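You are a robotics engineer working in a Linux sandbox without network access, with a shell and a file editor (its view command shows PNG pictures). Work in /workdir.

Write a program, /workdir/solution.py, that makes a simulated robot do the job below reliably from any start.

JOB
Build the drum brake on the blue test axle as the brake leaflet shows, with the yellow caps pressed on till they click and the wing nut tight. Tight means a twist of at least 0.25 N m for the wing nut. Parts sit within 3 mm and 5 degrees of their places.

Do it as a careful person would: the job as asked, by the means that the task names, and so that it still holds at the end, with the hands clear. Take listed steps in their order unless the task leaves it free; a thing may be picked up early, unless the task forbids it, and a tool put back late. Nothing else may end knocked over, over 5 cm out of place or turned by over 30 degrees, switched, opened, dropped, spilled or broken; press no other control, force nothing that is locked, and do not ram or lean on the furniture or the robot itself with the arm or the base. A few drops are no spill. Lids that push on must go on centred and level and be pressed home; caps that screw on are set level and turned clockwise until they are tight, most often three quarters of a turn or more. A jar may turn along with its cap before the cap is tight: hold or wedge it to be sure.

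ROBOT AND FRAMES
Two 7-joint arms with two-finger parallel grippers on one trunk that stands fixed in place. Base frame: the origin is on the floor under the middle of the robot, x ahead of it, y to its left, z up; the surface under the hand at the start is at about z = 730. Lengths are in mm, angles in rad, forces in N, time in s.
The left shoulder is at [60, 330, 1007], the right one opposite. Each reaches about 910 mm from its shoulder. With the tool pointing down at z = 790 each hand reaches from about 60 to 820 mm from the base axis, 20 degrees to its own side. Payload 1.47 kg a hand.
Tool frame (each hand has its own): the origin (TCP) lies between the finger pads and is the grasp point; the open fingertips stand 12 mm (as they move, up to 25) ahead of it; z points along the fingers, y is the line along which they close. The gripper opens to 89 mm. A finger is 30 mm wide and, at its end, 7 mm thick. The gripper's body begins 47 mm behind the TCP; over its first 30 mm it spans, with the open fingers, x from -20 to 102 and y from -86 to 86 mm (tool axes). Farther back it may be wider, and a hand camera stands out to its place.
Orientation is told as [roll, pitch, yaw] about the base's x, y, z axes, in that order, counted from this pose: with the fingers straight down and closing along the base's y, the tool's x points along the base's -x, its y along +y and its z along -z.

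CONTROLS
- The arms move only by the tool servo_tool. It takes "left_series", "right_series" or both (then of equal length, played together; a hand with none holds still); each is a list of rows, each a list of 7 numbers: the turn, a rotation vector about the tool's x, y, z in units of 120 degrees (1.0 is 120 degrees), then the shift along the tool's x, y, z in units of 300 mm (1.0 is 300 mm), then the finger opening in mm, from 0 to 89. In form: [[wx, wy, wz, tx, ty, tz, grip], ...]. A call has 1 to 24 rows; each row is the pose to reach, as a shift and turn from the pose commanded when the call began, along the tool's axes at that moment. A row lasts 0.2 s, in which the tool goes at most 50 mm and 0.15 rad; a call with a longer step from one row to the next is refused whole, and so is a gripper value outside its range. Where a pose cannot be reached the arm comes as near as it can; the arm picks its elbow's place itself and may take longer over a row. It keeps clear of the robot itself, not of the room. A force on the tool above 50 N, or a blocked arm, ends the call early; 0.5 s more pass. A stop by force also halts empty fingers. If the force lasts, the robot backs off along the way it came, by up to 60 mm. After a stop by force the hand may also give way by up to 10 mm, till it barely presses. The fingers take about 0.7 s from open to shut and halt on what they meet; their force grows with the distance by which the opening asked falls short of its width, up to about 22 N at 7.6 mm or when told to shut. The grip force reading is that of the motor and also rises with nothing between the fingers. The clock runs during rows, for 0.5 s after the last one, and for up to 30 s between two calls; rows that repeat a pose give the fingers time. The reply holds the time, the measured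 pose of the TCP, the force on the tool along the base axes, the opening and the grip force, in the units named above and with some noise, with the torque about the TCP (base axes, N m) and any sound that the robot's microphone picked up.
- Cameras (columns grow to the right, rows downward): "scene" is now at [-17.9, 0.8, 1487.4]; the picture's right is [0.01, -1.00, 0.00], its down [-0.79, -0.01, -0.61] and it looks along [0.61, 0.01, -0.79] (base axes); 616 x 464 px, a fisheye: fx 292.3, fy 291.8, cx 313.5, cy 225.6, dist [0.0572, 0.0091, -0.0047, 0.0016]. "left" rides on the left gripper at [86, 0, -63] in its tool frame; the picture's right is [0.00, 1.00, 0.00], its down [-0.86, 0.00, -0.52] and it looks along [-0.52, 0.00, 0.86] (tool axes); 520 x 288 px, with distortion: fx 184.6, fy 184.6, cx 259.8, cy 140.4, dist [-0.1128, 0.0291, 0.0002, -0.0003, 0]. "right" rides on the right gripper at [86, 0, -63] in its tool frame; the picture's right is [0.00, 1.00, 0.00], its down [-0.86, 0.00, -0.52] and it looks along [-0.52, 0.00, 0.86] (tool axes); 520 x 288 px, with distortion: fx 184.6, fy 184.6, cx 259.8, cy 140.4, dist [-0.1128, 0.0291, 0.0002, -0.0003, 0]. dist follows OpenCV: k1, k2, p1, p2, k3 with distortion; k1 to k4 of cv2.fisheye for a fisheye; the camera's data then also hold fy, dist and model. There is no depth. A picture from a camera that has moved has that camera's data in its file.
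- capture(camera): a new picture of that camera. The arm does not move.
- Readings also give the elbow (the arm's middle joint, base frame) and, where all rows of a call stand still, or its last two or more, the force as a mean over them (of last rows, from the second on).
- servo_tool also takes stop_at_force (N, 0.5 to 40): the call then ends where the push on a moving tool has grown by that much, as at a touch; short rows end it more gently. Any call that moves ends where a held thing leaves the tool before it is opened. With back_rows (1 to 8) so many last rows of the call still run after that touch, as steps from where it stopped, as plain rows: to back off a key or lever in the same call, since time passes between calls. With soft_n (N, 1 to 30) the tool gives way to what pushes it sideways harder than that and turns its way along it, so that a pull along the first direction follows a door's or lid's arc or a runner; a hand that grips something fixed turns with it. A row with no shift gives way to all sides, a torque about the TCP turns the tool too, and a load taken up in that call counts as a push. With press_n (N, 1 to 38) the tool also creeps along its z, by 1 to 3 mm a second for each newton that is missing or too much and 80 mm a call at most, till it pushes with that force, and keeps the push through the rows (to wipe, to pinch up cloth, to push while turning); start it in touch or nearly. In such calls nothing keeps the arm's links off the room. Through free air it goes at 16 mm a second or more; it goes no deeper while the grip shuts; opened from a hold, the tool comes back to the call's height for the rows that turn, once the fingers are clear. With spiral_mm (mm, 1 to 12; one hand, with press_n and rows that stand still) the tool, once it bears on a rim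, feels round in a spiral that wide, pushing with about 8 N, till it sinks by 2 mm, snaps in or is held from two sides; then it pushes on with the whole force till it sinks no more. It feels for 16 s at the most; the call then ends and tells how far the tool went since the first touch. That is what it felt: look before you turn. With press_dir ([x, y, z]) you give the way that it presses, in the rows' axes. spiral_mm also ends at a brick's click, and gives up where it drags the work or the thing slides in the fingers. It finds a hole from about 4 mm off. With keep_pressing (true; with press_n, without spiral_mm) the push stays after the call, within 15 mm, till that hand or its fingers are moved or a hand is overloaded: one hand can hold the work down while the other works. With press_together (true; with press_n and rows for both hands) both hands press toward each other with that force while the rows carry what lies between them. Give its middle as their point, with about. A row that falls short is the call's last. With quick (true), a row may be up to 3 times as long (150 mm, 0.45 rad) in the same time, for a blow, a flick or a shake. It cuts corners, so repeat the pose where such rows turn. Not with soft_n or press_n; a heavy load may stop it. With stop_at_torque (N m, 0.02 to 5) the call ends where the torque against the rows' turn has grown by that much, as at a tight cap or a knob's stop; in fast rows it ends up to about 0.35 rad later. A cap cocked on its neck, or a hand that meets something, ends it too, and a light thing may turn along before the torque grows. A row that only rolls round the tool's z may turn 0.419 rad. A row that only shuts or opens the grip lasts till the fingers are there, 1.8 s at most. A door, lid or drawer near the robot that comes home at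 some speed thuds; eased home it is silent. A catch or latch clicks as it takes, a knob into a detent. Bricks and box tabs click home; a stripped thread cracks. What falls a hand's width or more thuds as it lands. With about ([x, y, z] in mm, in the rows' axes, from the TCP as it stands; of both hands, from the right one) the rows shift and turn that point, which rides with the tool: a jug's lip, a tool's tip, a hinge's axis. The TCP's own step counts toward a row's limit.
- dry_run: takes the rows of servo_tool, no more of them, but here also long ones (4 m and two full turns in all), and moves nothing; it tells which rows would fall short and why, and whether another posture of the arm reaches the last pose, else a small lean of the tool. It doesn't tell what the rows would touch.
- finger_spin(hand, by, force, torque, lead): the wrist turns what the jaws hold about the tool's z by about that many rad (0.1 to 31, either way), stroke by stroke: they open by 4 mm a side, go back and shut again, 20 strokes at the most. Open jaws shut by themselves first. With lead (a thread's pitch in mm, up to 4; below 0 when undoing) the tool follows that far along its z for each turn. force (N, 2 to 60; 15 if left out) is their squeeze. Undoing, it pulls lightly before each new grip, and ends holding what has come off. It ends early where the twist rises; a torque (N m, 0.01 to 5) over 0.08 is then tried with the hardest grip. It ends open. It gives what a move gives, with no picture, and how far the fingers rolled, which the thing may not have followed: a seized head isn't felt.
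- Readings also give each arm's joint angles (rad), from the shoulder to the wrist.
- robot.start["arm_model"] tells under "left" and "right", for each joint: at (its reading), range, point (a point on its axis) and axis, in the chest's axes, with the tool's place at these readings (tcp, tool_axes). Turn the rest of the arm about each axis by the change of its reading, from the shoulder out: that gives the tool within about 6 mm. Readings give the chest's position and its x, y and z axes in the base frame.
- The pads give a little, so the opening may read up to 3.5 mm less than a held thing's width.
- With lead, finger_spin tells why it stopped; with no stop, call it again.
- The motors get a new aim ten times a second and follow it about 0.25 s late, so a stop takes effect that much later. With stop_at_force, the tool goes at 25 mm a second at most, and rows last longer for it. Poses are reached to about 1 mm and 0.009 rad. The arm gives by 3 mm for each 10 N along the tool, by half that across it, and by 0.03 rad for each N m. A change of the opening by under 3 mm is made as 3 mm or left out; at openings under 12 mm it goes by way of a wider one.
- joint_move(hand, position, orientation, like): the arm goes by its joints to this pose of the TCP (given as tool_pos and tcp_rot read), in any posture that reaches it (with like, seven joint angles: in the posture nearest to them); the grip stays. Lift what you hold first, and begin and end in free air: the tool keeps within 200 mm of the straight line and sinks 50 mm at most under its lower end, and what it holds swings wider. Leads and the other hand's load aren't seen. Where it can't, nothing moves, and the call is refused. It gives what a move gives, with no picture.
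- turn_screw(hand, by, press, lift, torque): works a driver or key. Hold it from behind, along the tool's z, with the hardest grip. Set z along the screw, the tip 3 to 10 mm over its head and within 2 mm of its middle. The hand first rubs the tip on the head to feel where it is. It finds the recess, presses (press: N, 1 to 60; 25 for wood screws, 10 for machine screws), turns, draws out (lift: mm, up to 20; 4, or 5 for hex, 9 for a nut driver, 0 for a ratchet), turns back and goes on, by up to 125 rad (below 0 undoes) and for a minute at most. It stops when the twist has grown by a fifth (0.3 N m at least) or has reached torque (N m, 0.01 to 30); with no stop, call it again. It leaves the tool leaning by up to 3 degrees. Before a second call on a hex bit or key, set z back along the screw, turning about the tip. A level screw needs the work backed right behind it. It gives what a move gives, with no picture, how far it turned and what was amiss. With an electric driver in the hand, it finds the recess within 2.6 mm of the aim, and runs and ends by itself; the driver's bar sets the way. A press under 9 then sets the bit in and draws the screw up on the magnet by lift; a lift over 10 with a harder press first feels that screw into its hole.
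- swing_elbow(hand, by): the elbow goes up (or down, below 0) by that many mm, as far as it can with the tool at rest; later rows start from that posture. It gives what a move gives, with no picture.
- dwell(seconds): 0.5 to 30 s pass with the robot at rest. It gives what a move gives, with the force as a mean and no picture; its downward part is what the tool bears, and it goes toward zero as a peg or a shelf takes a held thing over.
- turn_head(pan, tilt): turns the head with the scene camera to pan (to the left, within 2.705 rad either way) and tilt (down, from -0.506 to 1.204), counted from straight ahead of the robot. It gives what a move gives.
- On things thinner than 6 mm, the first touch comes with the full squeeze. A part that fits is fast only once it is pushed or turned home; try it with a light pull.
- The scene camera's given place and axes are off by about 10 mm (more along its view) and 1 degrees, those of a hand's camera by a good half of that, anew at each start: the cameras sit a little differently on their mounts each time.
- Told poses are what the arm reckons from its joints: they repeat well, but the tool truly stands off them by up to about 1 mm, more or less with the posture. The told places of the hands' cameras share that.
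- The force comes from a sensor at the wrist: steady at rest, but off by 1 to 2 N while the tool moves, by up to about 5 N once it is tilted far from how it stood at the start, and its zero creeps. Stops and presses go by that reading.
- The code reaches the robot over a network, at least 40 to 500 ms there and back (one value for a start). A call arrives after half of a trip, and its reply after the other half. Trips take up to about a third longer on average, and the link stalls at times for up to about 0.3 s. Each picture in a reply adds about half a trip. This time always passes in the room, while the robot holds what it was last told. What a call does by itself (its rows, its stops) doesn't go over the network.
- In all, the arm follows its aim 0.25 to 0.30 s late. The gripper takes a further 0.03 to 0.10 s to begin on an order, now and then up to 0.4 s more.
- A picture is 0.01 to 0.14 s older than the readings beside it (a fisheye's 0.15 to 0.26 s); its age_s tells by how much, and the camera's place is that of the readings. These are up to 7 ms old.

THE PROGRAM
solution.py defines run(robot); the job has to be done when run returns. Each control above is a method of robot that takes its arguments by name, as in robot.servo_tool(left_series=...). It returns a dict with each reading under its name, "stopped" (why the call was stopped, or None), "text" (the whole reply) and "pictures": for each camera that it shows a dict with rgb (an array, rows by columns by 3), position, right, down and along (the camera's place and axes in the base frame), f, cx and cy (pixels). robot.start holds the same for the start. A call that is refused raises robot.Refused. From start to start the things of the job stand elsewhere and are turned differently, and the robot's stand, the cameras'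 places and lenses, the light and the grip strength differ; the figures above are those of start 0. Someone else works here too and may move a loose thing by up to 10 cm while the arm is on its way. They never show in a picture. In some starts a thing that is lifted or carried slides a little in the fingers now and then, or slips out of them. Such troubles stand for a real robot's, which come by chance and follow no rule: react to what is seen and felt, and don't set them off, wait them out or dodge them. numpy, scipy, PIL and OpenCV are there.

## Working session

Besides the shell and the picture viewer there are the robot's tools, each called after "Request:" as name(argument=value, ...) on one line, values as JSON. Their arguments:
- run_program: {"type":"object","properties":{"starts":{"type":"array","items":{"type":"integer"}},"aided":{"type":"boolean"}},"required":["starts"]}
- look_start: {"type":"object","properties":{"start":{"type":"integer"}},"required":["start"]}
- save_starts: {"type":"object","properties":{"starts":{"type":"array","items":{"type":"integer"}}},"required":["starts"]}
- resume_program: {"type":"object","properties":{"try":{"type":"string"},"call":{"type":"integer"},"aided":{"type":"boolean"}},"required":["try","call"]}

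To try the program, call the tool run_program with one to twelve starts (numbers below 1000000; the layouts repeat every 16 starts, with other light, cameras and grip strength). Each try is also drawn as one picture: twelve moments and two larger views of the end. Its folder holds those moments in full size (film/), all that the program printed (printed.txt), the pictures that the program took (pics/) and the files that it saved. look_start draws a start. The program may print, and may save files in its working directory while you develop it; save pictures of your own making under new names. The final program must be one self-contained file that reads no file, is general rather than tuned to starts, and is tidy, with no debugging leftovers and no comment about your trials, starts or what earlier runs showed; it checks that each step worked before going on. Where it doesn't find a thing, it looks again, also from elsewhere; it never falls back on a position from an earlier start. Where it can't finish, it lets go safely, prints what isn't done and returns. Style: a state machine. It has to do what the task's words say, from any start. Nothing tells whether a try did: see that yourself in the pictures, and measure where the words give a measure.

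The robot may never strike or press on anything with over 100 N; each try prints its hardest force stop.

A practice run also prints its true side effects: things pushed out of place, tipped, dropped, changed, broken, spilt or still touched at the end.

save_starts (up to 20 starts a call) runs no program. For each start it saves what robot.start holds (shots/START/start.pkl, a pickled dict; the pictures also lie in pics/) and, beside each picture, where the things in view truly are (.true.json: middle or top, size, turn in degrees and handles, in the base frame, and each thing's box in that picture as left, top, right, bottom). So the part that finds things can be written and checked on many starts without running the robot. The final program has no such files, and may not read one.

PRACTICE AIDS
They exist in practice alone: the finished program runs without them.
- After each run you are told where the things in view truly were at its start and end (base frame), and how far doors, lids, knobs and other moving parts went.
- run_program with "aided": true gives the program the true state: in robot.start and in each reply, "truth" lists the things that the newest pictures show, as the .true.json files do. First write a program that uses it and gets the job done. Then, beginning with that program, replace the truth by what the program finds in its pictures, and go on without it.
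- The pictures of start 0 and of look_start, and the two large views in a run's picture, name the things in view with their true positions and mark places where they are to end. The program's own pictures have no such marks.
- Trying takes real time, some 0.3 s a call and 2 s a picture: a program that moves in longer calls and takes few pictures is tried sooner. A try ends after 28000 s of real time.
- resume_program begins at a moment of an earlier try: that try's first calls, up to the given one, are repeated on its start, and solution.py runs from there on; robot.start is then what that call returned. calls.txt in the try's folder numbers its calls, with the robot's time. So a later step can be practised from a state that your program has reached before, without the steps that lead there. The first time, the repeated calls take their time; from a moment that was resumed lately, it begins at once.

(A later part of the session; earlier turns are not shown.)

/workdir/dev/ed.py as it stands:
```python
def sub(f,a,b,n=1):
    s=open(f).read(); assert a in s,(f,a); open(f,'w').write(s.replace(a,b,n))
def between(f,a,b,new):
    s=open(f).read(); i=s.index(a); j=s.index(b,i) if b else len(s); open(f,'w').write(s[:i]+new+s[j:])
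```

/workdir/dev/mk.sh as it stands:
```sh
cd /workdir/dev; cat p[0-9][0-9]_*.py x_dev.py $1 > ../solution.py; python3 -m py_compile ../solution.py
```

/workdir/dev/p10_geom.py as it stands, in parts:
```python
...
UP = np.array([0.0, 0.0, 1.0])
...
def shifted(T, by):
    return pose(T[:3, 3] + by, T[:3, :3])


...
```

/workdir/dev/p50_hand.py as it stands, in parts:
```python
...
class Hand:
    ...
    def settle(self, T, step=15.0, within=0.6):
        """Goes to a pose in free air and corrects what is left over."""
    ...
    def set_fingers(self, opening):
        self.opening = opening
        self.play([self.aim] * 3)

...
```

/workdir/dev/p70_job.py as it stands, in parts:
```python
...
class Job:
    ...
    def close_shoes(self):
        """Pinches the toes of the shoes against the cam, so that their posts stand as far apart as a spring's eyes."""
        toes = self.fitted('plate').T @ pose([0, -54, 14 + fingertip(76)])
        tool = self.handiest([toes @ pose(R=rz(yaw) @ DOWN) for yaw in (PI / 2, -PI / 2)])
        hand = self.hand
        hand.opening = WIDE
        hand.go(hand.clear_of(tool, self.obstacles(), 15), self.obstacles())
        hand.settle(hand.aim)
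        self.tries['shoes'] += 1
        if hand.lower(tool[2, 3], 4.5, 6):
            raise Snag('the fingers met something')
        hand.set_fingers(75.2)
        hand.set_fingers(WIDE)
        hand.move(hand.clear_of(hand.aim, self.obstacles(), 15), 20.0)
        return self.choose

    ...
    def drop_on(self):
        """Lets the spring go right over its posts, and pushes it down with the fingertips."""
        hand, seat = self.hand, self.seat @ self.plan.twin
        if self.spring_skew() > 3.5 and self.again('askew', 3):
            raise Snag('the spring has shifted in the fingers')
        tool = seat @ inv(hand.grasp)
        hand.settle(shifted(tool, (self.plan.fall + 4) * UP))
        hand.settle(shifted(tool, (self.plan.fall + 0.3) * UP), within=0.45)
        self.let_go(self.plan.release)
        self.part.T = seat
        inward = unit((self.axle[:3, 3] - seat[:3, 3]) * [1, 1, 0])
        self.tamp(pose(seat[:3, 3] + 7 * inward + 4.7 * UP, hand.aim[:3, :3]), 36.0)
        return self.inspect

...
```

```bash
cd /workdir/dev; cat p50_hand.py
```

```text
# ---------------------------------------------------------------------------
# One arm with its gripper and camera.
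# ---------------------------------------------------------------------------

class Dropped(Exception):
    """The held part has left the fingers."""


class Snag(Exception):
    """A move or a step did not go as planned."""


def lean_of(R):
    """The turn, as a vector, that takes a tool from straight down to where R points it."""
    return unit(np.cross(-UP, R[:, 2])) * math.acos(np.clip(-R[2, 2], -1, 1))


def yaw_of(R):
    return heading(-(turn(-lean_of(R)) @ R)[:, 0])


def rise(T, boxes, points, floor=TABLE):
    """How far boxes in the frame T must go up to be clear above the floor and the points."""
    corners = apply(T, box_corners(boxes)).reshape(-1, 3)
    low, high = corners.min(0), corners.max(0)
    near = (points[:, 2] > low[2] - 25) & ((points[:, :2] > low[:2]) & (points[:, :2] < high[:2])).all(1)
    local = apply(inv(T), points[near]).astype(np.float32)
    down = np.where(np.abs(T[2, :3]) < 1e-6, 1e-6, -T[2, :3])
    enter, leave = -np.inf, np.inf
    for k in range(3):
        first, last = np.sort(boxes[:, :, k] / down[k], 1).astype(np.float32).T
        start = local[:, k] / np.float32(down[k])
        enter, leave = np.maximum(enter, first[:, None] - start), np.minimum(leave, last[:, None] - start)
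    return float(leave[enter < leave].max(initial=max(floor - low[2], -25)))


def grown(boxes, margin):
    return boxes + [[-margin], [margin]]


def cover(points, cell=24):
    """A few boxes that hold all the points between them."""
    columns = np.floor(points[:, :2] / cell).astype(int) @ [1, 1000]
    groups = [points[columns == column] for column in np.unique(columns)]
    return np.array([(group.min(0), group.max(0)) for group in groups])


def between(A, B, step, turn_step=0.14):
    """Poses on the straight way from A to B, without A."""
    shift, spin = B[:3, 3] - A[:3, 3], turn_vector(A[:3, :3].T @ B[:3, :3])
    n = max(1, math.ceil(np.linalg.norm(shift) / step), math.ceil(np.linalg.norm(spin) / turn_step))
    return [pose(A[:3, 3] + shift * k / n, A[:3, :3] @ turn(spin * k / n)) for k in range(1, n + 1)]


class Hand:
    FLANGE, WRIST_OFFSET, ARM = 247.0, 76.0, 649.0

    def __init__(self, robot, side):
        self.robot, self.side = robot, side
        self.sign = 1 if side == 'left' else -1
        self.shoulder = np.array([60.0, 330.0 * self.sign, 1007.0])
        self.home = pose([300, 430 * self.sign, 1020], rz(rad(70 * self.sign)) @ DOWN)
        self.mount, self.wood = np.eye(4), None
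        self.load = self.grasp = self.load_width = None
        self.refused, self.heard, self.idle = [], '', np.zeros((2, 3))
        self.note(robot.start)
        self.aim, self.opening = self.at, min(WIDE, self.width)

    def note(self, reply):
        def reading(name):
            return np.array(reply[f'{self.side}_{name}'], float)

        self.at = pose(reading('tool_pos'), Rotation.from_euler('xyz', reading('tcp_rot')).as_matrix() @ DOWN)
        self.force, self.torque = reading('wrist_force'), reading('ft_torque')
        self.width, self.joints = float(reading('gripper_width')), reading('joint angles')
        self.heard += str(reply.get('heard') or '')

    @property
    def push(self):
        """The force on the tool, beyond what it bore when it last stood in free air."""
        return self.force - self.idle[0]

    @property
    def wrench(self):
        return self.torque - self.idle[1]

    def look(self):
        return Picture(self.robot.capture(camera=self.side)['pictures'][self.side], self)

    # What the arm can reach.

    def bearing(self, T):
        return heading(T[:3, 3] - self.FLANGE * T[:3, 2] - self.shoulder)

    def wrist_turn(self, T):
        """The last joint's angle: it ends at 0 and at a full turn, where the camera faces the elbow."""
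        return (yaw_of(T[:3, :3]) - self.bearing(T)) % (2 * PI)

    def present_turn(self):
        joint = PI + self.sign * self.joints[6]
        return joint + wrap(self.wrist_turn(self.aim) - joint)

    def wound(self, most):
        """Whether the arm has wound away from its natural posture, in which every joint has travel to spare."""
        aside = max(abs(self.joints[0] + self.sign * self.bearing(self.at)), abs(self.joints[2]))
        return aside > most or abs(self.joints[4]) > 1.6 and self.joints[5] < 0

    def slack(self, T):
        """How many mm the arm has to spare at a pose; below 0 where it cannot take it."""
        if any(np.linalg.norm(T[:2, 3] - other[:2, 3]) < 25 and np.trace(T[:3, :3].T @ other[:3, :3]) > 2.93
               for other in self.refused):
            return -1.0
        arm = T[:3, 3] - self.FLANGE * T[:3, 2] - self.shoulder
        along = arm @ T[:3, 2]
        stretch = math.hypot(np.linalg.norm(arm - along * T[:3, 2]) - self.WRIST_OFFSET, along)
        fold = math.atan2(np.linalg.norm(np.cross(arm, T[:3, 2])), along)
        return min(self.ARM - 8 - stretch, stretch - 150, arm[0] - 60, 500 - 100 * T[2, 2] + self.sign * arm[1],
                   200 * (rad(155) - abs(self.wrist_turn(T) - PI)), 200 * (rad(140) - fold), 200 * (fold - rad(25)))

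    def forearm_meets(self, T, points):
        """Whether points stand where the forearm may come down, on its way from the shoulder to a pose."""
        flange = T[:3, 3] - self.FLANGE * T[:3, 2]
        along, aside, _ = ((points - flange) @ rz(heading(self.shoulder - flange))).T
        return bool(((along > 0) & (np.abs(aside) < 110) & (points[:, 2] > flange[2] - 121 + 0.4 * along)).any())

    # Moves.

    def rows(self, poses):
        """The poses as rows for the robot, with turns that run on smoothly past a half turn."""
        rows, last = [], np.zeros(3)
        for T in poses:
            shift, spin = np.split(untwist(inv(self.aim) @ T), 2)
            last = min(spin, spin - 2 * PI * unit(spin), key=lambda option: np.linalg.norm(option - last))
            rows.append([*map(float, last / rad(120)), *map(float, shift / 300), float(self.opening)])
        return {self.side + '_series': rows}

    def play(self, poses, **options):
        """Goes through the poses; tells whether a stop that was asked for ended it."""
        while poses:
            chunk, poses = poses[:24], poses[24:]
            reply = self.robot.servo_tool(**self.rows(chunk), **options)
            self.note(reply)
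            stopped = reply['stopped'] or ''
            self.aim = self.at if stopped else chunk[-1]
            if self.load and ('left the tool' in stopped or self.width < self.load_width - 4.5):
                raise Dropped
            if 'left the tool' in stopped:
                gaps = [untwist(inv(self.at) @ T) * [1, 1, 1, 100, 100, 100] for T in chunk]
                reached = np.linalg.norm(gaps, axis=1).argmin()
                poses = between(self.at, chunk[reached], 10.0) + chunk[reached + 1:] + poses
            elif stopped and 'asked' not in stopped and 'spiral_mm' not in options:
                raise Snag(stopped)
            elif stopped:
                return True
        return False

    def move(self, T, step=40.0, rest=0, **options):
        return self.play(between(self.aim, T, step) + [T] * rest, **options)

    def move_by(self, shift, step=40.0, **options):
        return self.move(shifted(self.aim, shift), step, **options)

    def settle(self, T, step=15.0, within=0.6):
        """Goes to a pose in free air and corrects what is left over."""
        self.move(T, step, rest=1)
        for _ in range(3):
            error, skew = self.at[:3, 3] - T[:3, 3], turn_vector(self.at[:3, :3] @ T[:3, :3].T)
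            if np.linalg.norm(error * [1, 1, 0.5]) < within and np.abs(skew).max() < 0.012:
                break
            if np.linalg.norm(error) > 15 or np.linalg.norm(skew) > 0.1:
                self.aim = self.at
                raise Snag('the arm fell short')
            self.aim = pose(T[:3, 3] + np.where(np.abs(error) > 1.5, 1, 0.7) * error,
                            turn(np.where(np.abs(skew) > 0.009, skew, 0)) @ T[:3, :3])
            self.move(T, step, rest=1)
        self.idle = np.array([self.force, self.torque])

    def unwind(self, goal, most):
        """Raises the elbow of a wound arm, else takes up the natural posture anew; tells whether that was done."""
        if not self.wound(most):
            return False
        self.note(self.robot.swing_elbow(hand=self.side, by=400))
        self.aim = self.at
        natural = [-self.sign * self.bearing(goal), 0, 0, 2.1, 0, 1.3, self.sign * (self.wrist_turn(goal) - PI)]
        for height in (30, 55, 80, 105):
            if not self.wound(most):
                break
            ready = self.shoulder + rz(self.bearing(goal)) @ [420, 0, height]
            self.move_by(UP * max(0, TABLE + 190 - self.aim[2, 3]))
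            self.move(pose(ready, self.aim[:3, :3]))
            with suppress(self.robot.Refused):
                self.note(self.robot.joint_move(hand=self.side, position=ready.tolist(), like=natural,
                                                orientation=[0.0, 0.0, yaw_of(goal[:3, :3])]))
            self.aim = self.at
        return not self.wound(most)

    def lower(self, z, step, force):
        """Goes straight down to a height; tells whether something stopped it on the way."""
        return z < self.aim[2, 3] - 0.1 and self.move_by(UP * (z - self.aim[2, 3]), step, rest=1, stop_at_force=force)

    def bear_down(self, force, rows, **options):
        """Presses straight down with a force, for the time of so many rows."""
        self.play([self.aim] * rows, press_n=force, press_dir=(-self.aim[2, :3]).tolist(), **options)
        self.aim = self.at

    def set_fingers(self, opening):
        self.opening = opening
        self.play([self.aim] * 3)

    def grip(self, width):
        """Grips with full force; the fingers lengthen as they shut, so they go no farther than that takes."""
        self.set_fingers(width - 12 if width > 25 else 0)

    def boxes(self):
        more = cover(apply(self.grasp, self.load.shape.points)) if self.load else finger_boxes(self.opening)
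        return np.vstack([finger_boxes(self.width), BODY_BOXES, more])

    def cruise(self, T, boxes, obstacles):
        """The height at which to pass a place: low with a load, which then has not far to fall."""
        if not self.load:
            return T[2, 3] + max(0, rise(T, boxes, obstacles, TABLE + 40))
        low = shifted(T, UP * (TABLE - T[2, 3]))
        return TABLE + rise(low, boxes, obstacles)

    def route(self, goal, obstacles, corners=()):
        """Poses that lead up, over the obstacles and down to the goal, with the wrist turning the way it can."""
        start = self.aim
        ends = [np.r_[T[:3, 3], lean_of(T[:3, :3]), self.bearing(T) + wrist]
                for T, wrist in ((start, self.present_turn()), (goal, self.wrist_turn(goal)))]
        way = ends[1] - ends[0]
        step, margin = (28.0, 12.0) if self.load else (42.0, 14.0)
        track = np.array([start[:2, 3], *corners, goal[:2, 3]])
        lengths = np.r_[0, np.cumsum(np.linalg.norm(np.diff(track, axis=0), axis=1) + 1e-6)]
        n = max(1, math.ceil(math.hypot(lengths[-1], way[2]) / step), math.ceil(np.linalg.norm(way[3:]) / 0.13))
        stages = np.linspace(*ends, n + 1)
        for k in (0, 1):
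            stages[:, k] = np.interp(np.linspace(0, lengths[-1], n + 1), lengths, track[:, k])
        poses = [pose(v[:3], turn(v[3:6]) @ rz(v[6]) @ DOWN) for v in stages]
        boxes = grown(self.boxes(), margin)
        heights = ndimage.maximum_filter1d([self.cruise(T, boxes, obstacles) for T in poses], 3)
        heights[[0, -1]] = np.maximum(heights[[0, -1]], [start[2, 3], goal[2, 3]])
        heights = (heights - step * np.abs(np.subtract.outer(range(n + 1), range(n + 1)))).max(1)
        over = [shifted(T, UP * (z - T[2, 3])) for T, z in zip(poses, heights)]
        path = between(start, over[0], step / 2) + [over[0]] if heights[0] > start[2, 3] + 1 else []
        for A, B in zip(over, over[1:]):
            path += between(A, B, 48.0, 0.148)
        return path + ([over[-1]] + between(over[-1], goal, step / 2) if heights[-1] > goal[2, 3] + 1 else [])

    def can_follow(self, path):
        picks = sorted({*np.linspace(0, len(path) - 1, 12).astype(int)})
        return 'short' not in self.robot.dry_run(**self.rows([path[k] for k in picks]))['text']

    def reach(self, goal, obstacles, corners=(), winding=None):
        """Goes over the obstacles to the goal, by way of the corners if it can; tells whether it got there.

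        An arm that arrives wound by more than winding is sorted out."""
        path = self.route(goal, obstacles, corners)
        if self.can_follow(path):
            self.play(path + [goal] * 2)
            if winding and self.unwind(goal, winding) and not self.is_at(goal):
                return self.reach(goal, obstacles)
            if self.is_at(goal):
                return True
            self.aim = self.at
        elif len(corners) or self.unwind(goal, 0.4):
            return self.reach(goal, obstacles)
        self.refused.append(goal)
        return False

    def is_at(self, T):
        error = untwist(inv(T) @ self.at)
        return np.linalg.norm(error[:3]) < 12 and np.linalg.norm(error[3:]) < 0.1

    def go(self, goal, obstacles, corners=()):
        if not self.reach(goal, obstacles, corners):
            raise Snag('out of reach')

    def clear_of(self, T, obstacles, margin):
        """The pose, raised as far as the hand and its load need to be clear."""
        return shifted(T, UP * max(0, rise(T, grown(self.boxes(), margin), obstacles)))

    def sight(self, work, target, distance, obstacles, winding):
        """Pictures of a point in the posture that will work on it, so that the arm's own error drops out."""
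        pictures = []
        for direction in ((0.2, -0.34, 1), (-0.2, -0.34, 1), (0, 0.08, 1)):
            for shortening in (1, 0.5, 0):
                ray = LENS[:3, :3] @ unit(shortening * np.array(direction) + (1 - shortening) * np.array([0, 0.08, 1]))
                T = pose(target - work[:3, :3] @ (LENS[:3, 3] + distance * ray), work[:3, :3])
                T = self.clear_of(T, obstacles, 15)
                if self.slack(T) > -6 and self.reach(T, obstacles, winding=winding):
                    pictures.append(self.look())
                    break
        if not pictures and self.reach(self.clear_of(shifted(work, 45 * UP), obstacles, 15), obstacles):
            pictures.append(self.look())
        if not pictures or not self.can_follow([work]):
            self.refused.append(work)
            raise Snag('out of reach')
        return pictures

    def view(self, target, distance, obstacles, stances):
        """Takes a picture of a point from the cheapest stance that the arm can take, or gives None.

        A stance is a cost, the tool's yaw and its pitch; the pitch STEEP looks straight down."""
        present, boxes, choices = self.present_turn(), grown(self.boxes(), 14.0), []
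        for cost, yaw, pitch in stances:
            R = rz(yaw) @ ry(pitch) @ DOWN
            T = pose(target - R @ (LENS[:3, 3] + distance * SIGHT), R)
            slack = self.slack(T)
            if slack > 0:
                choices.append((cost + 0.25 * abs(self.wrist_turn(T) - present) + 0.02 * max(0, 30 - slack), T))
        tries = 0
        for _, T in sorted(choices, key=lambda choice: choice[0]):
            if tries < 8 and self.slack(T) > 0 and rise(T, boxes, obstacles, TABLE + 30) <= 0:
                tries += 1
                if self.reach(T, obstacles, winding=1.1):
                    return self.look()
        return None
```

```bash
cd /workdir/dev; cat st2.py; timeout 100 python3 st2.py | tail -90
```

```text
import glob,re,sys
for f in sorted(glob.glob('/workdir/runs/03[4569]_*/trace.txt')+glob.glob('/workdir/runs/04[1-9]_*/trace.txt')+glob.glob('/workdir/runs/05*/trace.txt')):
    L=open(f).read().split('\n'); run=f.split('/')[3]; posts=None
    for i,l in enumerate(L):
        if 'posts' in l: posts=re.findall(r'-?\d+\.\d*',l)
        if re.match(r'INSERT .* spring',l):
            seg=[]
            for x in L[i+1:i+60]:
                if x.startswith(('INSPECT','RECOVER','LOSE')): break
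                seg.append(x)
            rows=[(re.search(r'\} \d+ \[(.*?)\] F \[(.*?)\] M \[(.*?)\] w (\S+)',x)) for x in seg if x.startswith('     #')]
            rows=[[list(map(float,m.group(k).split())) for k in (1,2,3,4)] for m in rows if m]
            k=[n for n,r in enumerate(rows) if r[3][0]>85]
            if not k: continue
            a,b=rows[k[0]-1],rows[k[0]]
            nxt=[x.split()[0] for x in L[i+1:i+400] if x[:1].isupper() and x.split()[0] not in('DROP_ON','TAMP','INSPECT')][0]
            sk=[x.split()[1] for x in seg if 'skew' in x]
            print(run[4:].replace('start',''),'y%3.0f z %.1f->%.1f Fz %.1f %.1f span %.1f'%(a[0][1],a[0][2],b[0][2],a[1][2],b[1][2],float(posts[0])-float(posts[2])),*sk,'' if nxt=='CHECK' else nxt,end=' | ' if i%1 else '\n')
288 y-22 z 74.0->74.1 Fz 3.8 -4.0 span 66.5 
288 y 23 z 73.7->73.7 Fz 0.1 0.4 span 67.9 
289 y-22 z 74.1->72.6 Fz 2.5 -2.7 span 66.7 
289 y 23 z 73.8->72.7 Fz 3.1 -2.5 span 67.9 
291 y-21 z 74.6->74.7 Fz 6.6 -6.8 span 65.6 
291 y 23 z 74.9->74.6 Fz 19.0 -19.4 span 67.4 
293 y-21 z 73.1->72.3 Fz 3.0 -2.4 span 67.0 
293 y 23 z 73.4->73.4 Fz 0.1 0.1 span 67.6 
297 y-21 z 73.3->70.9 Fz 3.4 -3.0 span 66.3 
298 y-22 z 73.3->73.4 Fz 6.3 -6.0 span 66.6 
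298 y 22 z 73.3->73.3 Fz 0.6 -0.4 span 67.6 
299 y-22 z 73.4->73.4 Fz 1.2 -0.7 span 65.8 
299 y 22 z 73.7->72.5 Fz 2.1 -2.1 span 67.2 
302 y-22 z 73.3->72.8 Fz 3.1 -2.8 span 65.9 
302 y 22 z 73.8->73.8 Fz 0.4 -0.3 span 67.6 
306 y-22 z 73.2->73.2 Fz 0.2 0.0 span 67.2 
306 y 22 z 73.6->73.8 Fz 6.6 -6.7 span 67.9 
307 y-22 z 73.7->73.1 Fz 2.7 -2.2 span 66.7 
307 y 22 z 73.4->73.1 Fz 0.4 -0.4 span 67.8 
308 y-21 z 73.5->72.6 Fz 2.6 -2.6 span 67.1 
308 y 23 z 73.8->73.9 Fz 5.1 -5.0 span 67.9 
311 y-23 z 73.5->73.8 Fz 8.1 -8.2 span 67.3 
311 y 22 z 72.9->73.0 Fz 0.4 -0.3 span 67.6 
312 y-21 z 73.6->71.4 Fz 2.9 -3.2 span 66.4 
312 y 23 z 73.4->72.4 Fz 3.0 -2.7 span 67.6 
313 y-21 z 73.2->73.2 Fz 0.2 0.1 span 65.9 
314 y-22 z 73.4->72.6 Fz 2.8 -2.6 span 67.1 
314 y 22 z 73.8->72.7 Fz 1.7 -1.5 span 68.2 
315 y-21 z 73.5->73.6 Fz 4.5 -4.5 span 66.5 
315 y 24 z 74.5->74.7 Fz 8.2 -8.1 span 67.5 
322 y-22 z 74.0->74.0 Fz 0.2 0.1 span 66.3 
322 y 22 z 73.5->72.5 Fz 1.4 -1.2 span 67.6 
324 y-21 z 73.4->72.4 Fz 0.7 -0.4 span 67.3 
324 y 23 z 73.3->73.5 Fz 6.0 -5.4 span 67.7 DECIDE
328 y-21 z 73.8->73.3 Fz 0.6 -0.5 span 67.5 
328 y 22 z 73.7->71.9 Fz 2.9 -3.1 span 67.9 
329 y-21 z 73.1->72.6 Fz 1.4 -1.3 span 67.2 
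329 y 22 z 73.1->72.2 Fz 2.6 -2.4 span 67.9 
333 y-22 z 73.1->73.2 Fz 5.1 -5.0 span 67.1 
333 y 22 z 73.1->71.7 Fz 2.9 -3.0 span 67.7 
335 y-22 z 73.4->72.2 Fz 2.7 -2.6 span 67.1 
335 y 22 z 73.1->73.3 Fz 5.7 -6.0 span 67.8 
322 y-22 z 73.7->73.8 Fz 7.4 -7.2 span 68.0 
322 y 22 z 73.6->72.3 Fz 2.8 -2.4 span 67.8 
326 y-21 z 73.5->73.5 Fz 0.1 -0.4 span 66.8 
326 y 23 z 73.4->72.9 Fz 2.8 -2.4 span 67.7 
332 y-21 z 73.8->73.9 Fz 5.0 -5.0 span 67.1 
332 y 23 z 73.9->72.0 Fz 3.4 -3.4 span 67.7 
333 y-22 z 73.2->73.3 Fz 0.2 0.0 span 67.3 
333 y 22 z 73.1->72.0 Fz 2.7 -2.6 span 67.8 
340 y-21 z 73.7->71.3 Fz 3.6 -3.7 span 67.5 DECIDE
340 y-22 z 73.7->73.7 Fz 0.1 -0.1 span 66.3 
340 y 22 z 73.4->71.7 Fz 2.9 -3.3 span 67.4 
342 y-23 z 73.3->73.5 Fz 0.4 -0.2 span 67.3 
342 y 23 z 73.1->73.2 Fz 4.3 -4.2 span 67.8 
343 y-22 z 73.6->73.8 Fz 3.7 -3.9 span 67.1 
343 y 22 z 73.3->73.3 Fz 0.7 -0.7 span 68.1 
400 y-22 z 73.4->72.4 Fz 2.3 -1.6 span 67.6 1.2 
400 y 22 z 73.6->73.7 Fz -0.1 0.0 span 67.7 0.8 
401 y-22 z 73.5->72.4 Fz 1.0 -1.0 span 66.4 0.9 
401 y 21 z 73.8->73.0 Fz 3.0 -2.7 span 67.6 1.4 
402 y-23 z 73.2->73.2 Fz -0.1 0.1 span 67.0 0.9 
402 y 22 z 73.2->73.3 Fz -0.4 0.1 span 68.0 0.3 
403 y-21 z 73.8->72.7 Fz 3.0 -2.8 span 66.7 0.8 
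403 y 23 z 73.4->71.9 Fz 2.5 -2.5 span 67.5 1.5 
404 y-22 z 73.7->73.8 Fz 0.1 -0.1 span 68.1 1.4 
404 y 22 z 73.2->73.2 Fz -0.1 0.1 span 68.1 0.9 
405 y-22 z 73.4->73.4 Fz 0.5 -0.4 span 67.4 0.7 
405 y 22 z 73.8->73.9 Fz 0.1 0.2 span 67.8 0.3 
406 y-22 z 74.5->74.7 Fz 0.3 0.1 span 67.7 2.6 
406 y 21 z 73.2->73.2 Fz 0.4 -0.1 span 68.0 1.3 
407 y-22 z 73.4->72.4 Fz 2.9 -2.8 span 66.2 2.1 DECIDE
407 y-20 z 73.2->72.6 Fz 0.7 -0.6 span 65.9 2.2 
407 y 22 z 73.6->73.6 Fz 0.1 0.0 span 67.2 1.4 
```

```bash
cd /workdir/dev; sed -n 1,420p p70_job.py
```

```text
# ---------------------------------------------------------------------------
# The job, as a state machine: each state is a method that returns the next.
# ---------------------------------------------------------------------------

class Part:
    def __init__(self, name):
        self.kind, self.shape = KINDS[name], SHAPES[name]
        self.name, self.T, self.fast = name, None, False

    @property
    def middle(self):
        return apply(self.T, self.shape.middle)


def swung(T, side, angle):
    """A shoe's pose after it has swung outward round its anchor pin."""
    return T @ pose(anchor(side)) @ pose(R=rz(side * angle)) @ pose(-anchor(side))


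SHOES = {'leading shoe': 1, 'trailing shoe': -1}
PROBES = [rz(2 * PI * k / n + r) @ [r, 0, 0] for r, n in ((0, 1), (0.7, 5), (1.4, 9), (2.1, 12)) for k in range(n)]


class Job:
    def __init__(self, robot):
        self.robot = robot
        self.hands = [Hand(robot, 'left'), Hand(robot, 'right')]
        self.hand = None
        self.parts = [Part(step.name) for step in STEPS]
        self.done, self.undone = [], 0
        self.axle = self.board = self.ground = None
        self.part = self.plan = self.seat = self.origin = None
        self.tries, self.failed = Counter(), []
        self.hints, self.stuck, self.crowding = [], set(), set()
        self.clearing = self.shaken = False

    def run(self):
        state = self.find_base
        while state:
            try:
                state = state()
            except Dropped:
                state = self.lose
            except (Snag, self.robot.Refused, ArithmeticError, LookupError, ValueError) as snag:
                print(f'{state.__name__}: {snag}')
                state = self.recover if state not in (self.give_up, self.finish) else None

    def again(self, what, most):
        """Counts a try at something in this step; tells whether it is still allowed."""
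        self.tries[what] += 1
        return self.tries[what] <= most

    # What is known of the room.

    @property
    def step(self):
        return STEPS[len(self.done)]

    def fitted(self, name):
        return next((part for part in self.done if part.name == name), None)

    def loose(self):
        return [part for part in self.parts if part not in self.done and part.T is not None]

    def missing(self):
        return [part for part in self.parts if part.T is None]

    def from_axle(self, point):
        return float(np.linalg.norm(point[:2] - self.axle[:2, 3]))

    def things(self, *without):
        known = [(SHAPES['base'], self.axle), (SHAPES['board'], self.board)]
        known += [(part.shape, part.T) for part in self.parts if part not in without]
        return [(shape, T) for shape, T in known if T is not None]

    def obstacles(self, *without):
        points = [apply(T, shape.points) for shape, T in self.things(*without)]
        return np.vstack(points + [self.ground.clutter if self.ground else np.zeros((0, 3))])

    def measure_axle(self, views):
        T = fit(SHAPES['base'], self.axle, views, [1.5, 1.5, 0.5, 1e-4, 1e-4, 0.004], self.things()[1:])
        for part in self.done:
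            part.T = T @ inv(self.axle) @ part.T
        self.axle = T

    def seat_of(self, step):
        if step.carrier == 'axle':
            return self.axle @ pose(step.seat)
        if step.carrier == 'plate':
            return self.fitted('plate').T @ pose(np.subtract(step.seat, STEPS[0].seat))
        ends = [apply(self.fitted(name).T, (34 * side, step.seat[1], 15)) for name, side in SHOES.items()]
        return pose(np.mean(ends, 0), rz(heading(ends[0] - ends[1])))

    def is_seated(self, part, step, skew_limit=rad(6)):
        """Whether a part lies where a step wants it, as nearly as pictures can tell."""
        if part.name != step.name or part.name in ('cap', 'nut') and not part.fast:
            return False
        seat = self.seat_of(step)
        if part.name == 'nut':
            seat = pose(seat[:3, 3], rz(heading(part.T[:, 0])))
        height = np.clip((apply(seat, part.shape.middle) - part.middle)[2], -1.5, 1.5)
        skew = min(np.linalg.norm(turn_vector((seat[:3, :3] @ twin).T @ part.T[:3, :3])) for twin in part.kind.twins)
        limit = 5.2 if part.name in SHOES else 4.5 if part.fast else 3.2
        return part.kind.apart(shifted(part.T, height * UP), seat) < limit and (part.name != 'cam' or skew < skew_limit)

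    def under_plate(self, points):
        """Which points lie within the outline of the fitted plate, with a little to spare."""
        xy = apply(inv(self.axle), points)[:, :2]
        return (np.linalg.norm(xy, axis=1) < 72) | (np.linalg.norm(xy - TORQUE_PIN[:2], axis=1) < 16)

    def in_the_way(self, part):
        """Whether a loose part lies on the plate, or where that is to go, without being due there."""
        plate, points = self.parts[0], apply(part.T, part.shape.points)
        if self.done:
            points = points[points[:, 2] > TABLE + 34]
        elif part is not plate and plate.T is not None and np.linalg.norm((part.middle - plate.T[:3, 3])[:2]) < 62:
            return True
        unwanted = self.clearing or part.name != self.step.name
        return self.under_plate(points).any() and unwanted or part in self.crowding

    def free_spots(self, part, near):
        """A few places on the table with room for a part and the fingers, each with a cost."""
        ground, taken = self.ground, np.zeros(self.ground.clear.shape, bool)
        cells = np.rint((self.obstacles(part)[:, :2] - ground.low) / ground.CELL).astype(int)
        taken[tuple(np.clip(cells, 0, np.array(taken.shape) - 1).T)] = True
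        room = np.minimum(ndimage.distance_transform_edt(~taken) * ground.CELL, ground.clear - 25) - part.shape.radius
        to_axle = np.linalg.norm(ground.xy - self.axle[:2, 3], axis=2)
        reach = np.min([np.linalg.norm(ground.xy - hand.shoulder[:2], axis=2) for hand in self.hands], 0)
        away = np.linalg.norm(ground.xy - near[:2], axis=2)
        costs = (0.003 * (to_axle + away) + 0.3 * self.tries['decide'] * (away < 50) + 0.05 * np.maximum(0, 38 - room)
                 + 0.02 * np.maximum(0, reach - 620) + 0.02 * np.maximum(0, 290 - ground.xy[..., 0]))
        costs[(room < 8) | (to_axle < 100 + part.shape.radius) | (ground.xy[..., 0] > self.axle[0, 3] + 220)] = np.inf
        spots = []
        while len(spots) < 5 and np.isfinite(costs.min()):
            xy = ground.xy.reshape(-1, 2)[costs.argmin()]
            spots.append((costs.min(), np.r_[xy, TABLE]))
            costs[np.linalg.norm(ground.xy - xy, axis=2) < 90] = np.inf
        return spots

    # Looking.

    def park(self, hand):
        if not hand.is_at(hand.home):
            hand.reach(hand.home, self.obstacles(), winding=1.1)

    def use(self, hand):
        for other in self.hands:
            if other is not hand:
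                self.park(other)
        self.hand = hand
        return hand

    def hand_near(self, point):
        return self.use(min(self.hands, key=lambda hand: max(480, np.linalg.norm(point[:2] - hand.shoulder[:2]))
                            - 40 * (hand is self.hand)))

    def look_round(self, target, distance, count=3, slant=0.42):
        """Pictures of a point from several sides."""
        hand, obstacles, pictures = self.hand_near(target), self.obstacles(), []
        hand.opening = WIDE
        first = yaw_of(hand.aim[:3, :3]) + 0.5 * self.tries['look']
        sides = sorted((first + 2 * PI * k / count for k in range(count)),
                       key=lambda side: (side - heading(target - hand.shoulder)) % (2 * PI))
        for side in sides if hand.present_turn() < PI else sides[::-1]:
            stances = [(abs(off) + 1.5 * abs(tip - slant) + 0.5 * abs(pitch), side + off + PI * (way > 0), pitch)
                       for off in np.radians(np.arange(-90, 91, 15)) for tip in np.arange(0.1, 0.95, 0.16)
                       for way, pitch in ((-1, STEEP - tip), (1, STEEP + tip))]
            pictures.append(hand.view(target, distance, obstacles, stances)
                            or hand.view(target, distance + 50, obstacles, stances))
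        return list(filter(None, pictures))

    def look_down(self, hand, targets):
        stances = [(abs(lean) * 5 + 0.7 * abs(math.sin(yaw)), yaw, STEEP + lean)
                   for yaw in np.radians(np.arange(0, 360, 15)) for lean in (-0.42, -0.21, 0, 0.21, 0.42, 0.63)]
        self.use(hand).opening = WIDE
        return list(filter(None, (hand.view(target, 250, self.obstacles(), stances) for target in targets)))

    def look_over_table(self, hand):
        shift = (0, 45, -45)[self.tries['survey'] % 3]
        grid = [(x, y) for x, row in ((-160, (70, 210, 340)), (0, (340, 210, 70)), (170, (70, 210, 340))) for y in row]
        grid.append((270, 330))
        spots = [self.axle[:2, 3] + [x - abs(shift) / 2, hand.sign * (y + shift) - 15] for x, y in grid]
        return self.look_down(hand, at_height(np.array(spots), TABLE + 10))

    def recognise(self, pictures, low, high):
        """Checks the parts in a stretch of the table and finds missing ones; gives places that want a closer look."""
        for part in self.loose():
            views = best_views(pictures, part.middle, 4)
            if len(views) > 1 and (low < part.middle[:2]).all() and (part.middle[:2] < high).all():
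                others = self.things(part)
                T = fit(part.shape, part.T, views, [2, 2, 1, 0.01, 0.01, 0.05], others)
                if edge_match(part.shape, T, views, others)[0] < 0.4:
                    part.T = None
        doubts = []
        for smallest in (60, 50, 0, 0):
            missing = [part for part in self.missing() if part.shape.radius > smallest]
            if not missing:
                continue
            finder, finds, before = Finder(pictures, self.things(), self.ground), [], len(missing)
            for cloud, family in finder.clouds(low, high):
                finds += finder.explain(cloud, [kind for kind in KINDS.values() if kind.tone in family
                                                and any(part.kind is kind for part in missing)])[:1]
            for find in sorted(finds, key=lambda find: -find.merit):
                part = next((part for part in missing if part.kind is find.kind), None)
                if part and find.convincing:
                    part.T = find.T
                    missing.remove(part)
            doubts = [apply(find.T, find.kind.shape.middle) for find in sorted(finds, key=lambda find: -find.match)
                      if find.match > 0.25 and not any(part.T is find.T for part in self.parts)]
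            if len(missing) == before and not smallest:
                break
        return doubts[:5]

    def search_axle(self):
        """Looks for missing parts among those on the axle, where their colour may not give them away."""
        middle = self.axle[:3, 3] + 50 * UP
        views = self.look_round(middle, 170, 4, 0.9 if self.tries['survey'] == 3 else 0.3)
        self.measure_axle(views)
        for part in self.missing():
            finder = Finder(views, self.things(), self.ground)
            find = finder.search(part.kind, middle - [80, 80, 50], middle + 80, part.kind.rests)
            if find and find.convincing:
                part.T = find.T

    def mistaken(self, part, find, finder):
        """Whether what was taken for a part is rather another of like size and colour, which is then noted there."""
        if part.kind.tone not in GREYS or self.is_seated(part, self.step):
            return False
        rivals = [(finder.near(other.kind, pose(part.middle - other.shape.middle)), other) for other in self.parts
                  if other not in (part, *self.done) and other.kind.tone in GREYS
                  and 0.6 < other.shape.radius / part.shape.radius < 1.6]
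        rival, other = max(rivals, key=lambda entry: entry[0].merit, default=(find, part))
        if rival.merit <= 1.15 * find.merit or not rival.convincing:
            return False
        if other.T is not None:
            self.hints.insert(0, other.middle)
        other.T = rival.T
        return True

    # The states.

    def find_base(self):
        if not self.again('base', 4):
            return self.give_up
        for hand in self.hands:
            self.park(hand)
        self.robot.turn_head(pan=(-0.35, 0, 0.35)[self.tries['base'] % 3], tilt=0.9)
        patches = blue_patches(Picture(self.robot.capture(camera='scene')['pictures']['scene']))
        if not patches:
            return self.find_base
        self.axle = patches[0][0]
        return self.survey

    def survey(self):
        """Calibrates both cameras on the base, then maps the table and finds the parts."""
        pictures = []
        for hand in self.hands:
            self.use(hand)
            target, views = self.axle[:3, 3] + 35 * UP, []
            for wrist, pitch, distance in ((40, -15, 200), (90, 5, 170), (135, 30, 190), (180, 10, 165),
                                           (250, -10, 190), (310, 15, 170))[::hand.sign]:
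                yaw = heading(target - hand.shoulder) + rad(wrist)
                stances = [(abs(tip) / 10 + abs(off) / 15, yaw + rad(off), rad(pitch + tip))
                           for tip in range(-40, 41, 10) for off in range(-30, 31, 15)]
                views += filter(None, [hand.view(target, distance, self.obstacles(), stances)])
            axle = calibrate(hand, views, self.axle[:3, 3]) if views else None
            if axle is None:
                return self.find_base
            self.axle = axle
            views += self.look_over_table(hand)
            self.axle = fit(SHAPES['base'], axle, best_views(views, axle[:3, 3], 12), LEVEL * [3, 3, 1, 1, 1, 0.03],
                            reaches=(3, 2, 2, 1.5, 1.2, 1.2), calibrate=hand)
            pictures += views
        self.ground = Ground(pictures, self.axle)
        self.board = find_board(self.ground, pictures, self.things())
        self.hints = self.recognise(pictures, self.axle[:2, 3] - [310, 500], self.axle[:2, 3] + [370, 450])
        self.tries.clear()
        return self.choose

    def choose(self):
        """Picks what to do next: clear the way, look for what is missing, or fit the part that is due."""
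        if len(self.done) == len(STEPS):
            return self.finish
        if not self.again('choose', 40):
            return self.give_up
        strays = [part for part in self.loose() if self.in_the_way(part)]
        self.clearing &= bool(strays)
        if self.missing() and not self.clearing and (self.hints or not self.done and not self.tries['survey']):
            return self.search
        if self.shaken and not self.clearing:
            return self.audit
        if strays:
            self.part = max(set(strays) - self.stuck, key=lambda part: part.middle[2], default=None)
            return self.inspect if self.part else self.take_back
        if self.step.name == 'spring' and not self.fitted('spring') and not self.tries['shoes']:
            return self.close_shoes
        self.part = min((part for part in self.loose() if part.name == self.step.name),
                        key=lambda part: self.from_axle(part.middle), default=None)
        return self.inspect if self.part else self.search

    def search(self):
        """Looks for missing parts at the likely places, then over the whole table, then under the drum."""
        self.tries['look'] += 1
        if self.hints:
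            near = np.r_[self.hints[0][:2], TABLE + 20]
            self.hints = [hint for hint in self.hints if np.linalg.norm(hint[:2] - near[:2]) > 60]
            self.recognise(self.look_round(near, 225, 4, 0.3), near[:2] - 135, near[:2] + 135)
            if self.missing() and self.from_axle(near) < 140:
                self.search_axle()
            return self.choose
        if not self.again('survey', 3):
            return self.give_up
        if self.tries['survey'] == 2 and self.fitted('drum') and self.undo_to('drum'):
            self.clearing, self.hints = True, [self.axle[:3, 3]]
            return self.choose
        pictures = self.look_round(self.axle[:3, 3] + 40 * UP, 180, 4)
        for hand in sorted(self.hands, key=lambda hand: hand is not self.hand):
            pictures += self.look_over_table(hand)
        self.board = find_board(self.ground, pictures, self.things()[:1])
        self.hints = self.recognise(pictures, self.axle[:2, 3] - [310, 500], self.axle[:2, 3] + [370, 450])
        self.hints.append(self.axle[:3, 3])
        return self.choose

    def undo_to(self, name):
        """Strikes the last part of this name and all later ones off the list; tells whether they can come off."""
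        first = max(number for number, part in enumerate(self.done) if part.name == name)
        self.undone += 1
        if self.undone > 12 or any(part.fast for part in self.done[first:]):
            return False
        print('taking back:', ', '.join(part.name for part in self.done[first:]))
        del self.done[first:]
        self.tries.clear()
        return True

    def take_back(self):
        """Makes room round a part that the fingers cannot get at, by taking off the one fitted last."""
        if not self.done or not self.undo_to(self.done[-1].name):
            return self.give_up
        self.clearing = True
        return self.choose

    def audit(self):
        """After a knock, makes sure that the parts inside the open brake still sit as they should."""
        self.shaken = False
        if len(self.done) < 2 or self.fitted('cap'):
            return self.choose
        views = self.look_round(self.axle[:3, 3] + 50 * UP, 150, 4)
        self.measure_axle(views)
        for step, part in list(zip(STEPS, self.done))[1:]:
            if part.name in SHOES:
                self.measure_shoe(part, views, 45)
            else:
                match, length = edge_match(part.shape, part.T, views, self.things(part))
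                if match > 0.45 or length < 60:
                    continue
                part.T = Finder(views, self.things(part), self.ground).near(part.kind, part.T).T
            if not self.is_seated(part, step, rad(14)):
                if part.name == 'spring' and self.done[-1] is not part:
                    self.undo_to('spring')
                return self.choose if part not in self.done or self.undo_to(part.name) else self.give_up
        return self.choose

    def inspect(self):
        """Makes sure from close by how the part lies."""
        part = self.part
        views = self.look_round(part.middle, 125 + part.shape.radius)
        if views and self.from_axle(part.middle) < 70:
            self.measure_axle(views)
        finder = Finder(views, self.things(part), self.ground)
        find = finder.near(part.kind, part.T) if views else None
        if not find or not find.certain and self.mistaken(part, find, finder) or not find.convincing:
            self.hints.insert(0, part.middle)
            part.T = None
            return self.search
        part.T = find.T
        if self.clearing or part.name != self.step.name:
            return self.decide
        if self.is_seated(part, self.step):
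            return self.check
        cocked = part.name in SHOES and part.kind.apart(part.T, self.seat_of(self.step)) < 14
        return self.seat_shoe if cocked and self.again('cocked', 1) else self.decide

    def decide(self):
        part, hands = self.part, [(hand, 0.25 * (hand is not self.hand)) for hand in self.hands]
        if not self.again('decide', 30):
            return self.give_up
        if self.tries['decide'] % 4 == 0:
            for hand in self.hands:
                hand.refused.clear()
        part.T = grounded(part.shape, part.T, self.things(part))
        planner = Planner(part, hands, self.obstacles(part), self.failed)
        self.plan = None
        if part.name == self.step.name and not self.in_the_way(part):
            self.plan = planner.to_seat(self.step, self.seat_of(self.step))
            if self.plan:
                return self.measure_seat
        spots = self.free_spots(part, part.middle)
        self.plan = planner.to_table(spots) or planner.to_table(spots, anyhow=True)
        return self.pick if self.plan else self.make_room

    def make_room(self):
        """For a part that cannot be gripped: looks again, then has what stands near it taken away."""
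        part = self.part
        self.tries['look'] += 1
        for hand in self.hands:
            hand.refused.clear()
        if self.again((part, 'no grasp'), 1):
            return self.inspect
        points = apply(part.T, part.shape.points[::5])
        gaps = {other: np.linalg.norm(points[:, None] - apply(other.T, other.shape.points[::5]), axis=2).min()
                for other in set(self.loose()) - self.stuck - {part}}
        self.crowding.discard(part)
        if gaps and min(gaps.values()) < 45 and self.again('crowding', 4):
            self.crowding.add(min(gaps, key=gaps.get))
        elif self.under_plate(points).any():
            self.stuck.add(part)
            self.crowding.add(part)
        elif not self.again('hopeless', 2):
```

```bash
cd /workdir/dev; cp -r /workdir/dev/p*.py /tmp/ 2>/dev/null; mkdir -p bak_041 && cp p[0-9][0-9]_*.py x_dev.py bak_041/
python3 - <<'E'
from ed import *
sub('p70_job.py','''        hand.settle(shifted(tool, (self.plan.fall + 4) * UP))
        hand.settle(shifted(tool, (self.plan.fall + 0.3) * UP), within=0.45)
''','''        hand.settle(shifted(tool, (self.plan.fall + 5) * UP))
        hand.settle(shifted(tool, (self.plan.fall + 1.7) * UP), within=0.45)
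''')
sub('p70_job.py','hand.set_fingers(75.2)','hand.set_fingers(76.0)')
E
python3 lint.py; sh mk.sh; cat x_dev.py | head -150
```

```text
unused: []
local limbs ['eye', 'step']
local tones ['layer']


# ---- development hooks (not part of the final program)
import resource as _rs, fcntl as _fc, os as _os, pickle as _pk, time as _tm, traceback as _tb
np.set_printoptions(precision=2, suppress=True, linewidth=200)
_LOG = open('trace.txt', 'w'); _JL = open('joints.txt', 'w'); _N = [0, 0.0]; _PICS = []; _T0 = _tm.process_time(); _R0 = _tm.time()
_print = print
def _w(*a): _print(*a, file=_LOG, flush=True)
def _d(T): return 'None' if T is None else '%s%s' % (T[:3, 3].round(1), np.degrees(Rotation.from_matrix(T[:3, :3]).as_euler('xyz')).round(1))
def print(*a):
    _w('   PRINT', *a)
    e = __import__('sys').exc_info()[1]
    if isinstance(e, (ArithmeticError, LookupError, ValueError)): _w(_tb.format_exc()); _print(_tb.format_exc()[-700:])
    if not str(a[0]).startswith('check') and 'fitted' not in str(a[0]): _print(*a)
class _Rob:
    def __init__(s, r): s.r = r; s.Refused = r.Refused; s.start = r.start
    def __getattr__(s, n):
        def f(**k):
            out = getattr(s.r, n)(**k); _N[0] += 1; _N[1] = out.get('t', _N[1])
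            if n in ('joint_move', 'swing_elbow'): _w('    ', n, _N[0], k['hand'], out['stopped'], out[k['hand'] + '_joint angles'], out[k['hand'] + '_elbow'], out[k['hand'] + '_tool_pos'], out[k['hand'] + '_wrist_force'], out['text'][:200] if out['stopped'] else '')
            if n == 'servo_tool':
                side = 'left' if 'left_series' in k else 'right'; _print(_N[0], side, *out[side + '_joint angles'], *out[side + '_elbow'], *out[side + '_tool_pos'], *out[side + '_tcp_rot'], file=_JL, flush=True)
            if n == 'dry_run' and 'short' in out['text']: _w('     dry:', out['text'][:230])
            if n == 'servo_tool' and (out['stopped'] or out.get('heard') or _N[2:] and _N[2]):
                side = 'left' if 'left_series' in k else 'right'; h = _JOB.hands[side == 'right']
                _w('     #%d' % _N[0], {a: b for a, b in k.items() if 'series' not in a and a != 'press_dir'}, len(k[side + '_series']), apply(inv(_JOB.axle), out[side + '_tool_pos']).round(1), 'F', (np.array(out[side + '_wrist_force']) - h.idle[0]).round(1), 'M', (np.array(out[side + '_ft_torque']) - h.idle[1]).round(3) * 1000, 'w', out[side + '_gripper_width'], (out['stopped'] or '')[:40], out.get('heard') or '', (out['stopped'] or '')[28:150] if 'spiral_mm' in k else '')
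            return out
        return f
_look = Hand.look
def _lk(s):
    p = _look(s); p.number = _N[0]; _PICS.append((_N[0], s.side, s.width)); _w('     pic', _N[0], s.side); return p
Hand.look = _lk
_near = Finder.near
def _nr(s, kind, T):
    f = _near(s, kind, T); _w('     near', kind.name, 'score %.0f match %.2f moved %.1f' % (f.score, f.match, kind.apart(f.T, T)), _d(f.T)); return f
Finder.near = _nr
_expl = Finder.explain
def _ex(s, cloud, kinds):
    fs = _expl(s, cloud, kinds)
    if fs: _w('     cloud', len(cloud), cloud.mean(0).round(), '; '.join('%s %.0f %.2f' % (f.kind.name, f.score, f.match) for f in fs[:3]), _d(fs[0].T))
    return fs
Finder.explain = _ex
_rec = Job.recognise
def _rc(s, pictures, *a):
    if len(pictures) < 12: return _rec(s, pictures, *a)
    while True:
        for k in range(2):
            with open('/tmp/survey%d.lock' % k, 'w') as f:
                try: _fc.flock(f, _fc.LOCK_EX | _fc.LOCK_NB)
                except OSError: continue
                out = _rec(s, pictures, *a)
                for p in pictures: p.__dict__.pop('tones', 0), p.__dict__.pop('contrasts', 0)
                __import__('ctypes').CDLL(None).malloc_trim(0)
                return out
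        __import__('select').select([], [], [], 2)
Job.recognise = _rc
_rg = Job.review_grasp
def _rg2(s):
    g = s.hand.grasp; _rg(s); _w('     regrasp', untwist(s.hand.grasp @ inv(g)).round(2))
Job.review_grasp = _rg2
_sk = Job.spring_skew
def _sk2(s):
    v = _sk(s); _w('     skew %.1f' % v); return v
Job.spring_skew = _sk2
def tilt(T): return math.acos(np.clip(T[2, 2], -1, 1))
_STATES = []; _RESUME = _EXTRA = _SKEW = None
def _snapshot(j, name):
    return dict(state=name, call=_N[0], axle=j.axle, board=j.board, parts=[(p.name, p.T, p in j.done, p.fast) for p in j.parts], steps=13 - len(j.done), done=[j.parts.index(p) for p in j.done], more=(list(j.hints), j.clearing, j.shaken),
                part=j.parts.index(j.part) if j.part else None, hand=j.hand.side if j.hand else None, 
                hands=[(h.mount, h.wood) for h in j.hands])
def _hook(name):
    f = getattr(Job, name)
    def g(s):
        _STATES.append(_snapshot(s, name)); _N[2:] = [name in ('insert', 'drop_on', 'seat_shoe', 'turn_in_place', 'fasten', 'set_down', 'press', 'close_shoes')]
        _w('%s #%d t%.0f cpu%.0f' % (name.upper(), _N[0], _N[1], _tm.process_time() - _T0), s.part.name if s.part and name != 'choose' else '', s.hand.joints[:3] if s.hand and name in ('pick', 'recover') else '')
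        if name in ('choose', 'give_up'): _pk.dump(dict(states=_STATES, pics=_PICS, ground=s.ground and s.ground.__dict__), open('states.pkl', 'wb'))
        if name == 'check': _w('     off', untwist(inv(s.seat_of(s.step)) @ s.part.T).round(2))
        out = f(s)
        if name == 'decide' and s.plan:
            p = s.plan; _w('     plan', p.hand.side, 'cost %.2f' % p.cost, 'w', p.grasp.width, 'open', p.opening, p.release, 'fall %.1f' % p.fall, 'tool', _d(p.grasp.tool @ pose(R=DOWN)), 'goal', _d(p.goal))
        if name == 'measure_seat' and _SKEW: s.seat = _SKEW(s)
        if name == 'measure_seat' and s.step.carrier == 'shoes': _w('     posts', [apply(inv(s.axle) @ s.fitted(n).T, (34 * k, s.step.seat[1], 0))[:2] for n, k in SHOES.items()])
        if name == 'measure_seat': _w('     axle', _d(s.axle), 'seat', _d(inv(s.axle) @ s.seat))
        if name == 'pick' and s.hand.load: _w('     held w', s.hand.width, 'grasp err', untwist(s.hand.grasp @ s.plan.grasp.tool).round(2))
        return out
    g.__name__ = name; setattr(Job, name, g)
for _n in 'find_base survey choose search inspect decide measure_seat close_shoes audit take_back make_room extract pick set_down insert drop_on seat_shoe turn_in_place press fasten check lose recover give_up finish'.split():
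    _hook(_n)
def run(robot):
    global _JOB
    _JOB = j = Job(_Rob(robot))
    if _RESUME and robot.start['t'] > 5:
        c = _RESUME['snap']; _N[0] = _RESUME['call']; j.axle, j.board = c['axle'], c['board']; j.hints, j.clearing, j.shaken = c.get('more', ([], False, False))
        for p, v in zip(j.parts, c['parts']): p.T, p.fast = v[1], len(v) > 3 and v[3]
        j.done = [j.parts[k] for k in c.get('done', [k for k, v in enumerate(c['parts']) if v[2]])]; j.part = None if c['part'] is None else j.parts[c['part']]
        j.hand = c['hand'] and j.hands[c['hand'] == 'right']
        for h, v in zip(j.hands, c['hands']):
            h.mount, h.wood = v[:2]
        j.ground = Ground.__new__(Ground); j.ground.__dict__.update(_RESUME['ground'])
        j.find_base = (lambda: _EXTRA(j)) if _EXTRA else getattr(j, c['state'])
    try: j.run()
    except Exception: _w(_tb.format_exc()); _print(_tb.format_exc()[-900:])
    g = j.ground
    _pk.dump(dict(states=_STATES, pics=_PICS, ground=g and g.__dict__), open('states.pkl', 'wb'))
    _print('left', 13 - len(j.done), 'rss', _rs.getrusage(0).ru_maxrss // 1024, 'cpu %.0f' % (_tm.process_time() - _T0), 'real %.0f' % (_tm.time() - _R0), _tm.strftime('%H:%M'))
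```

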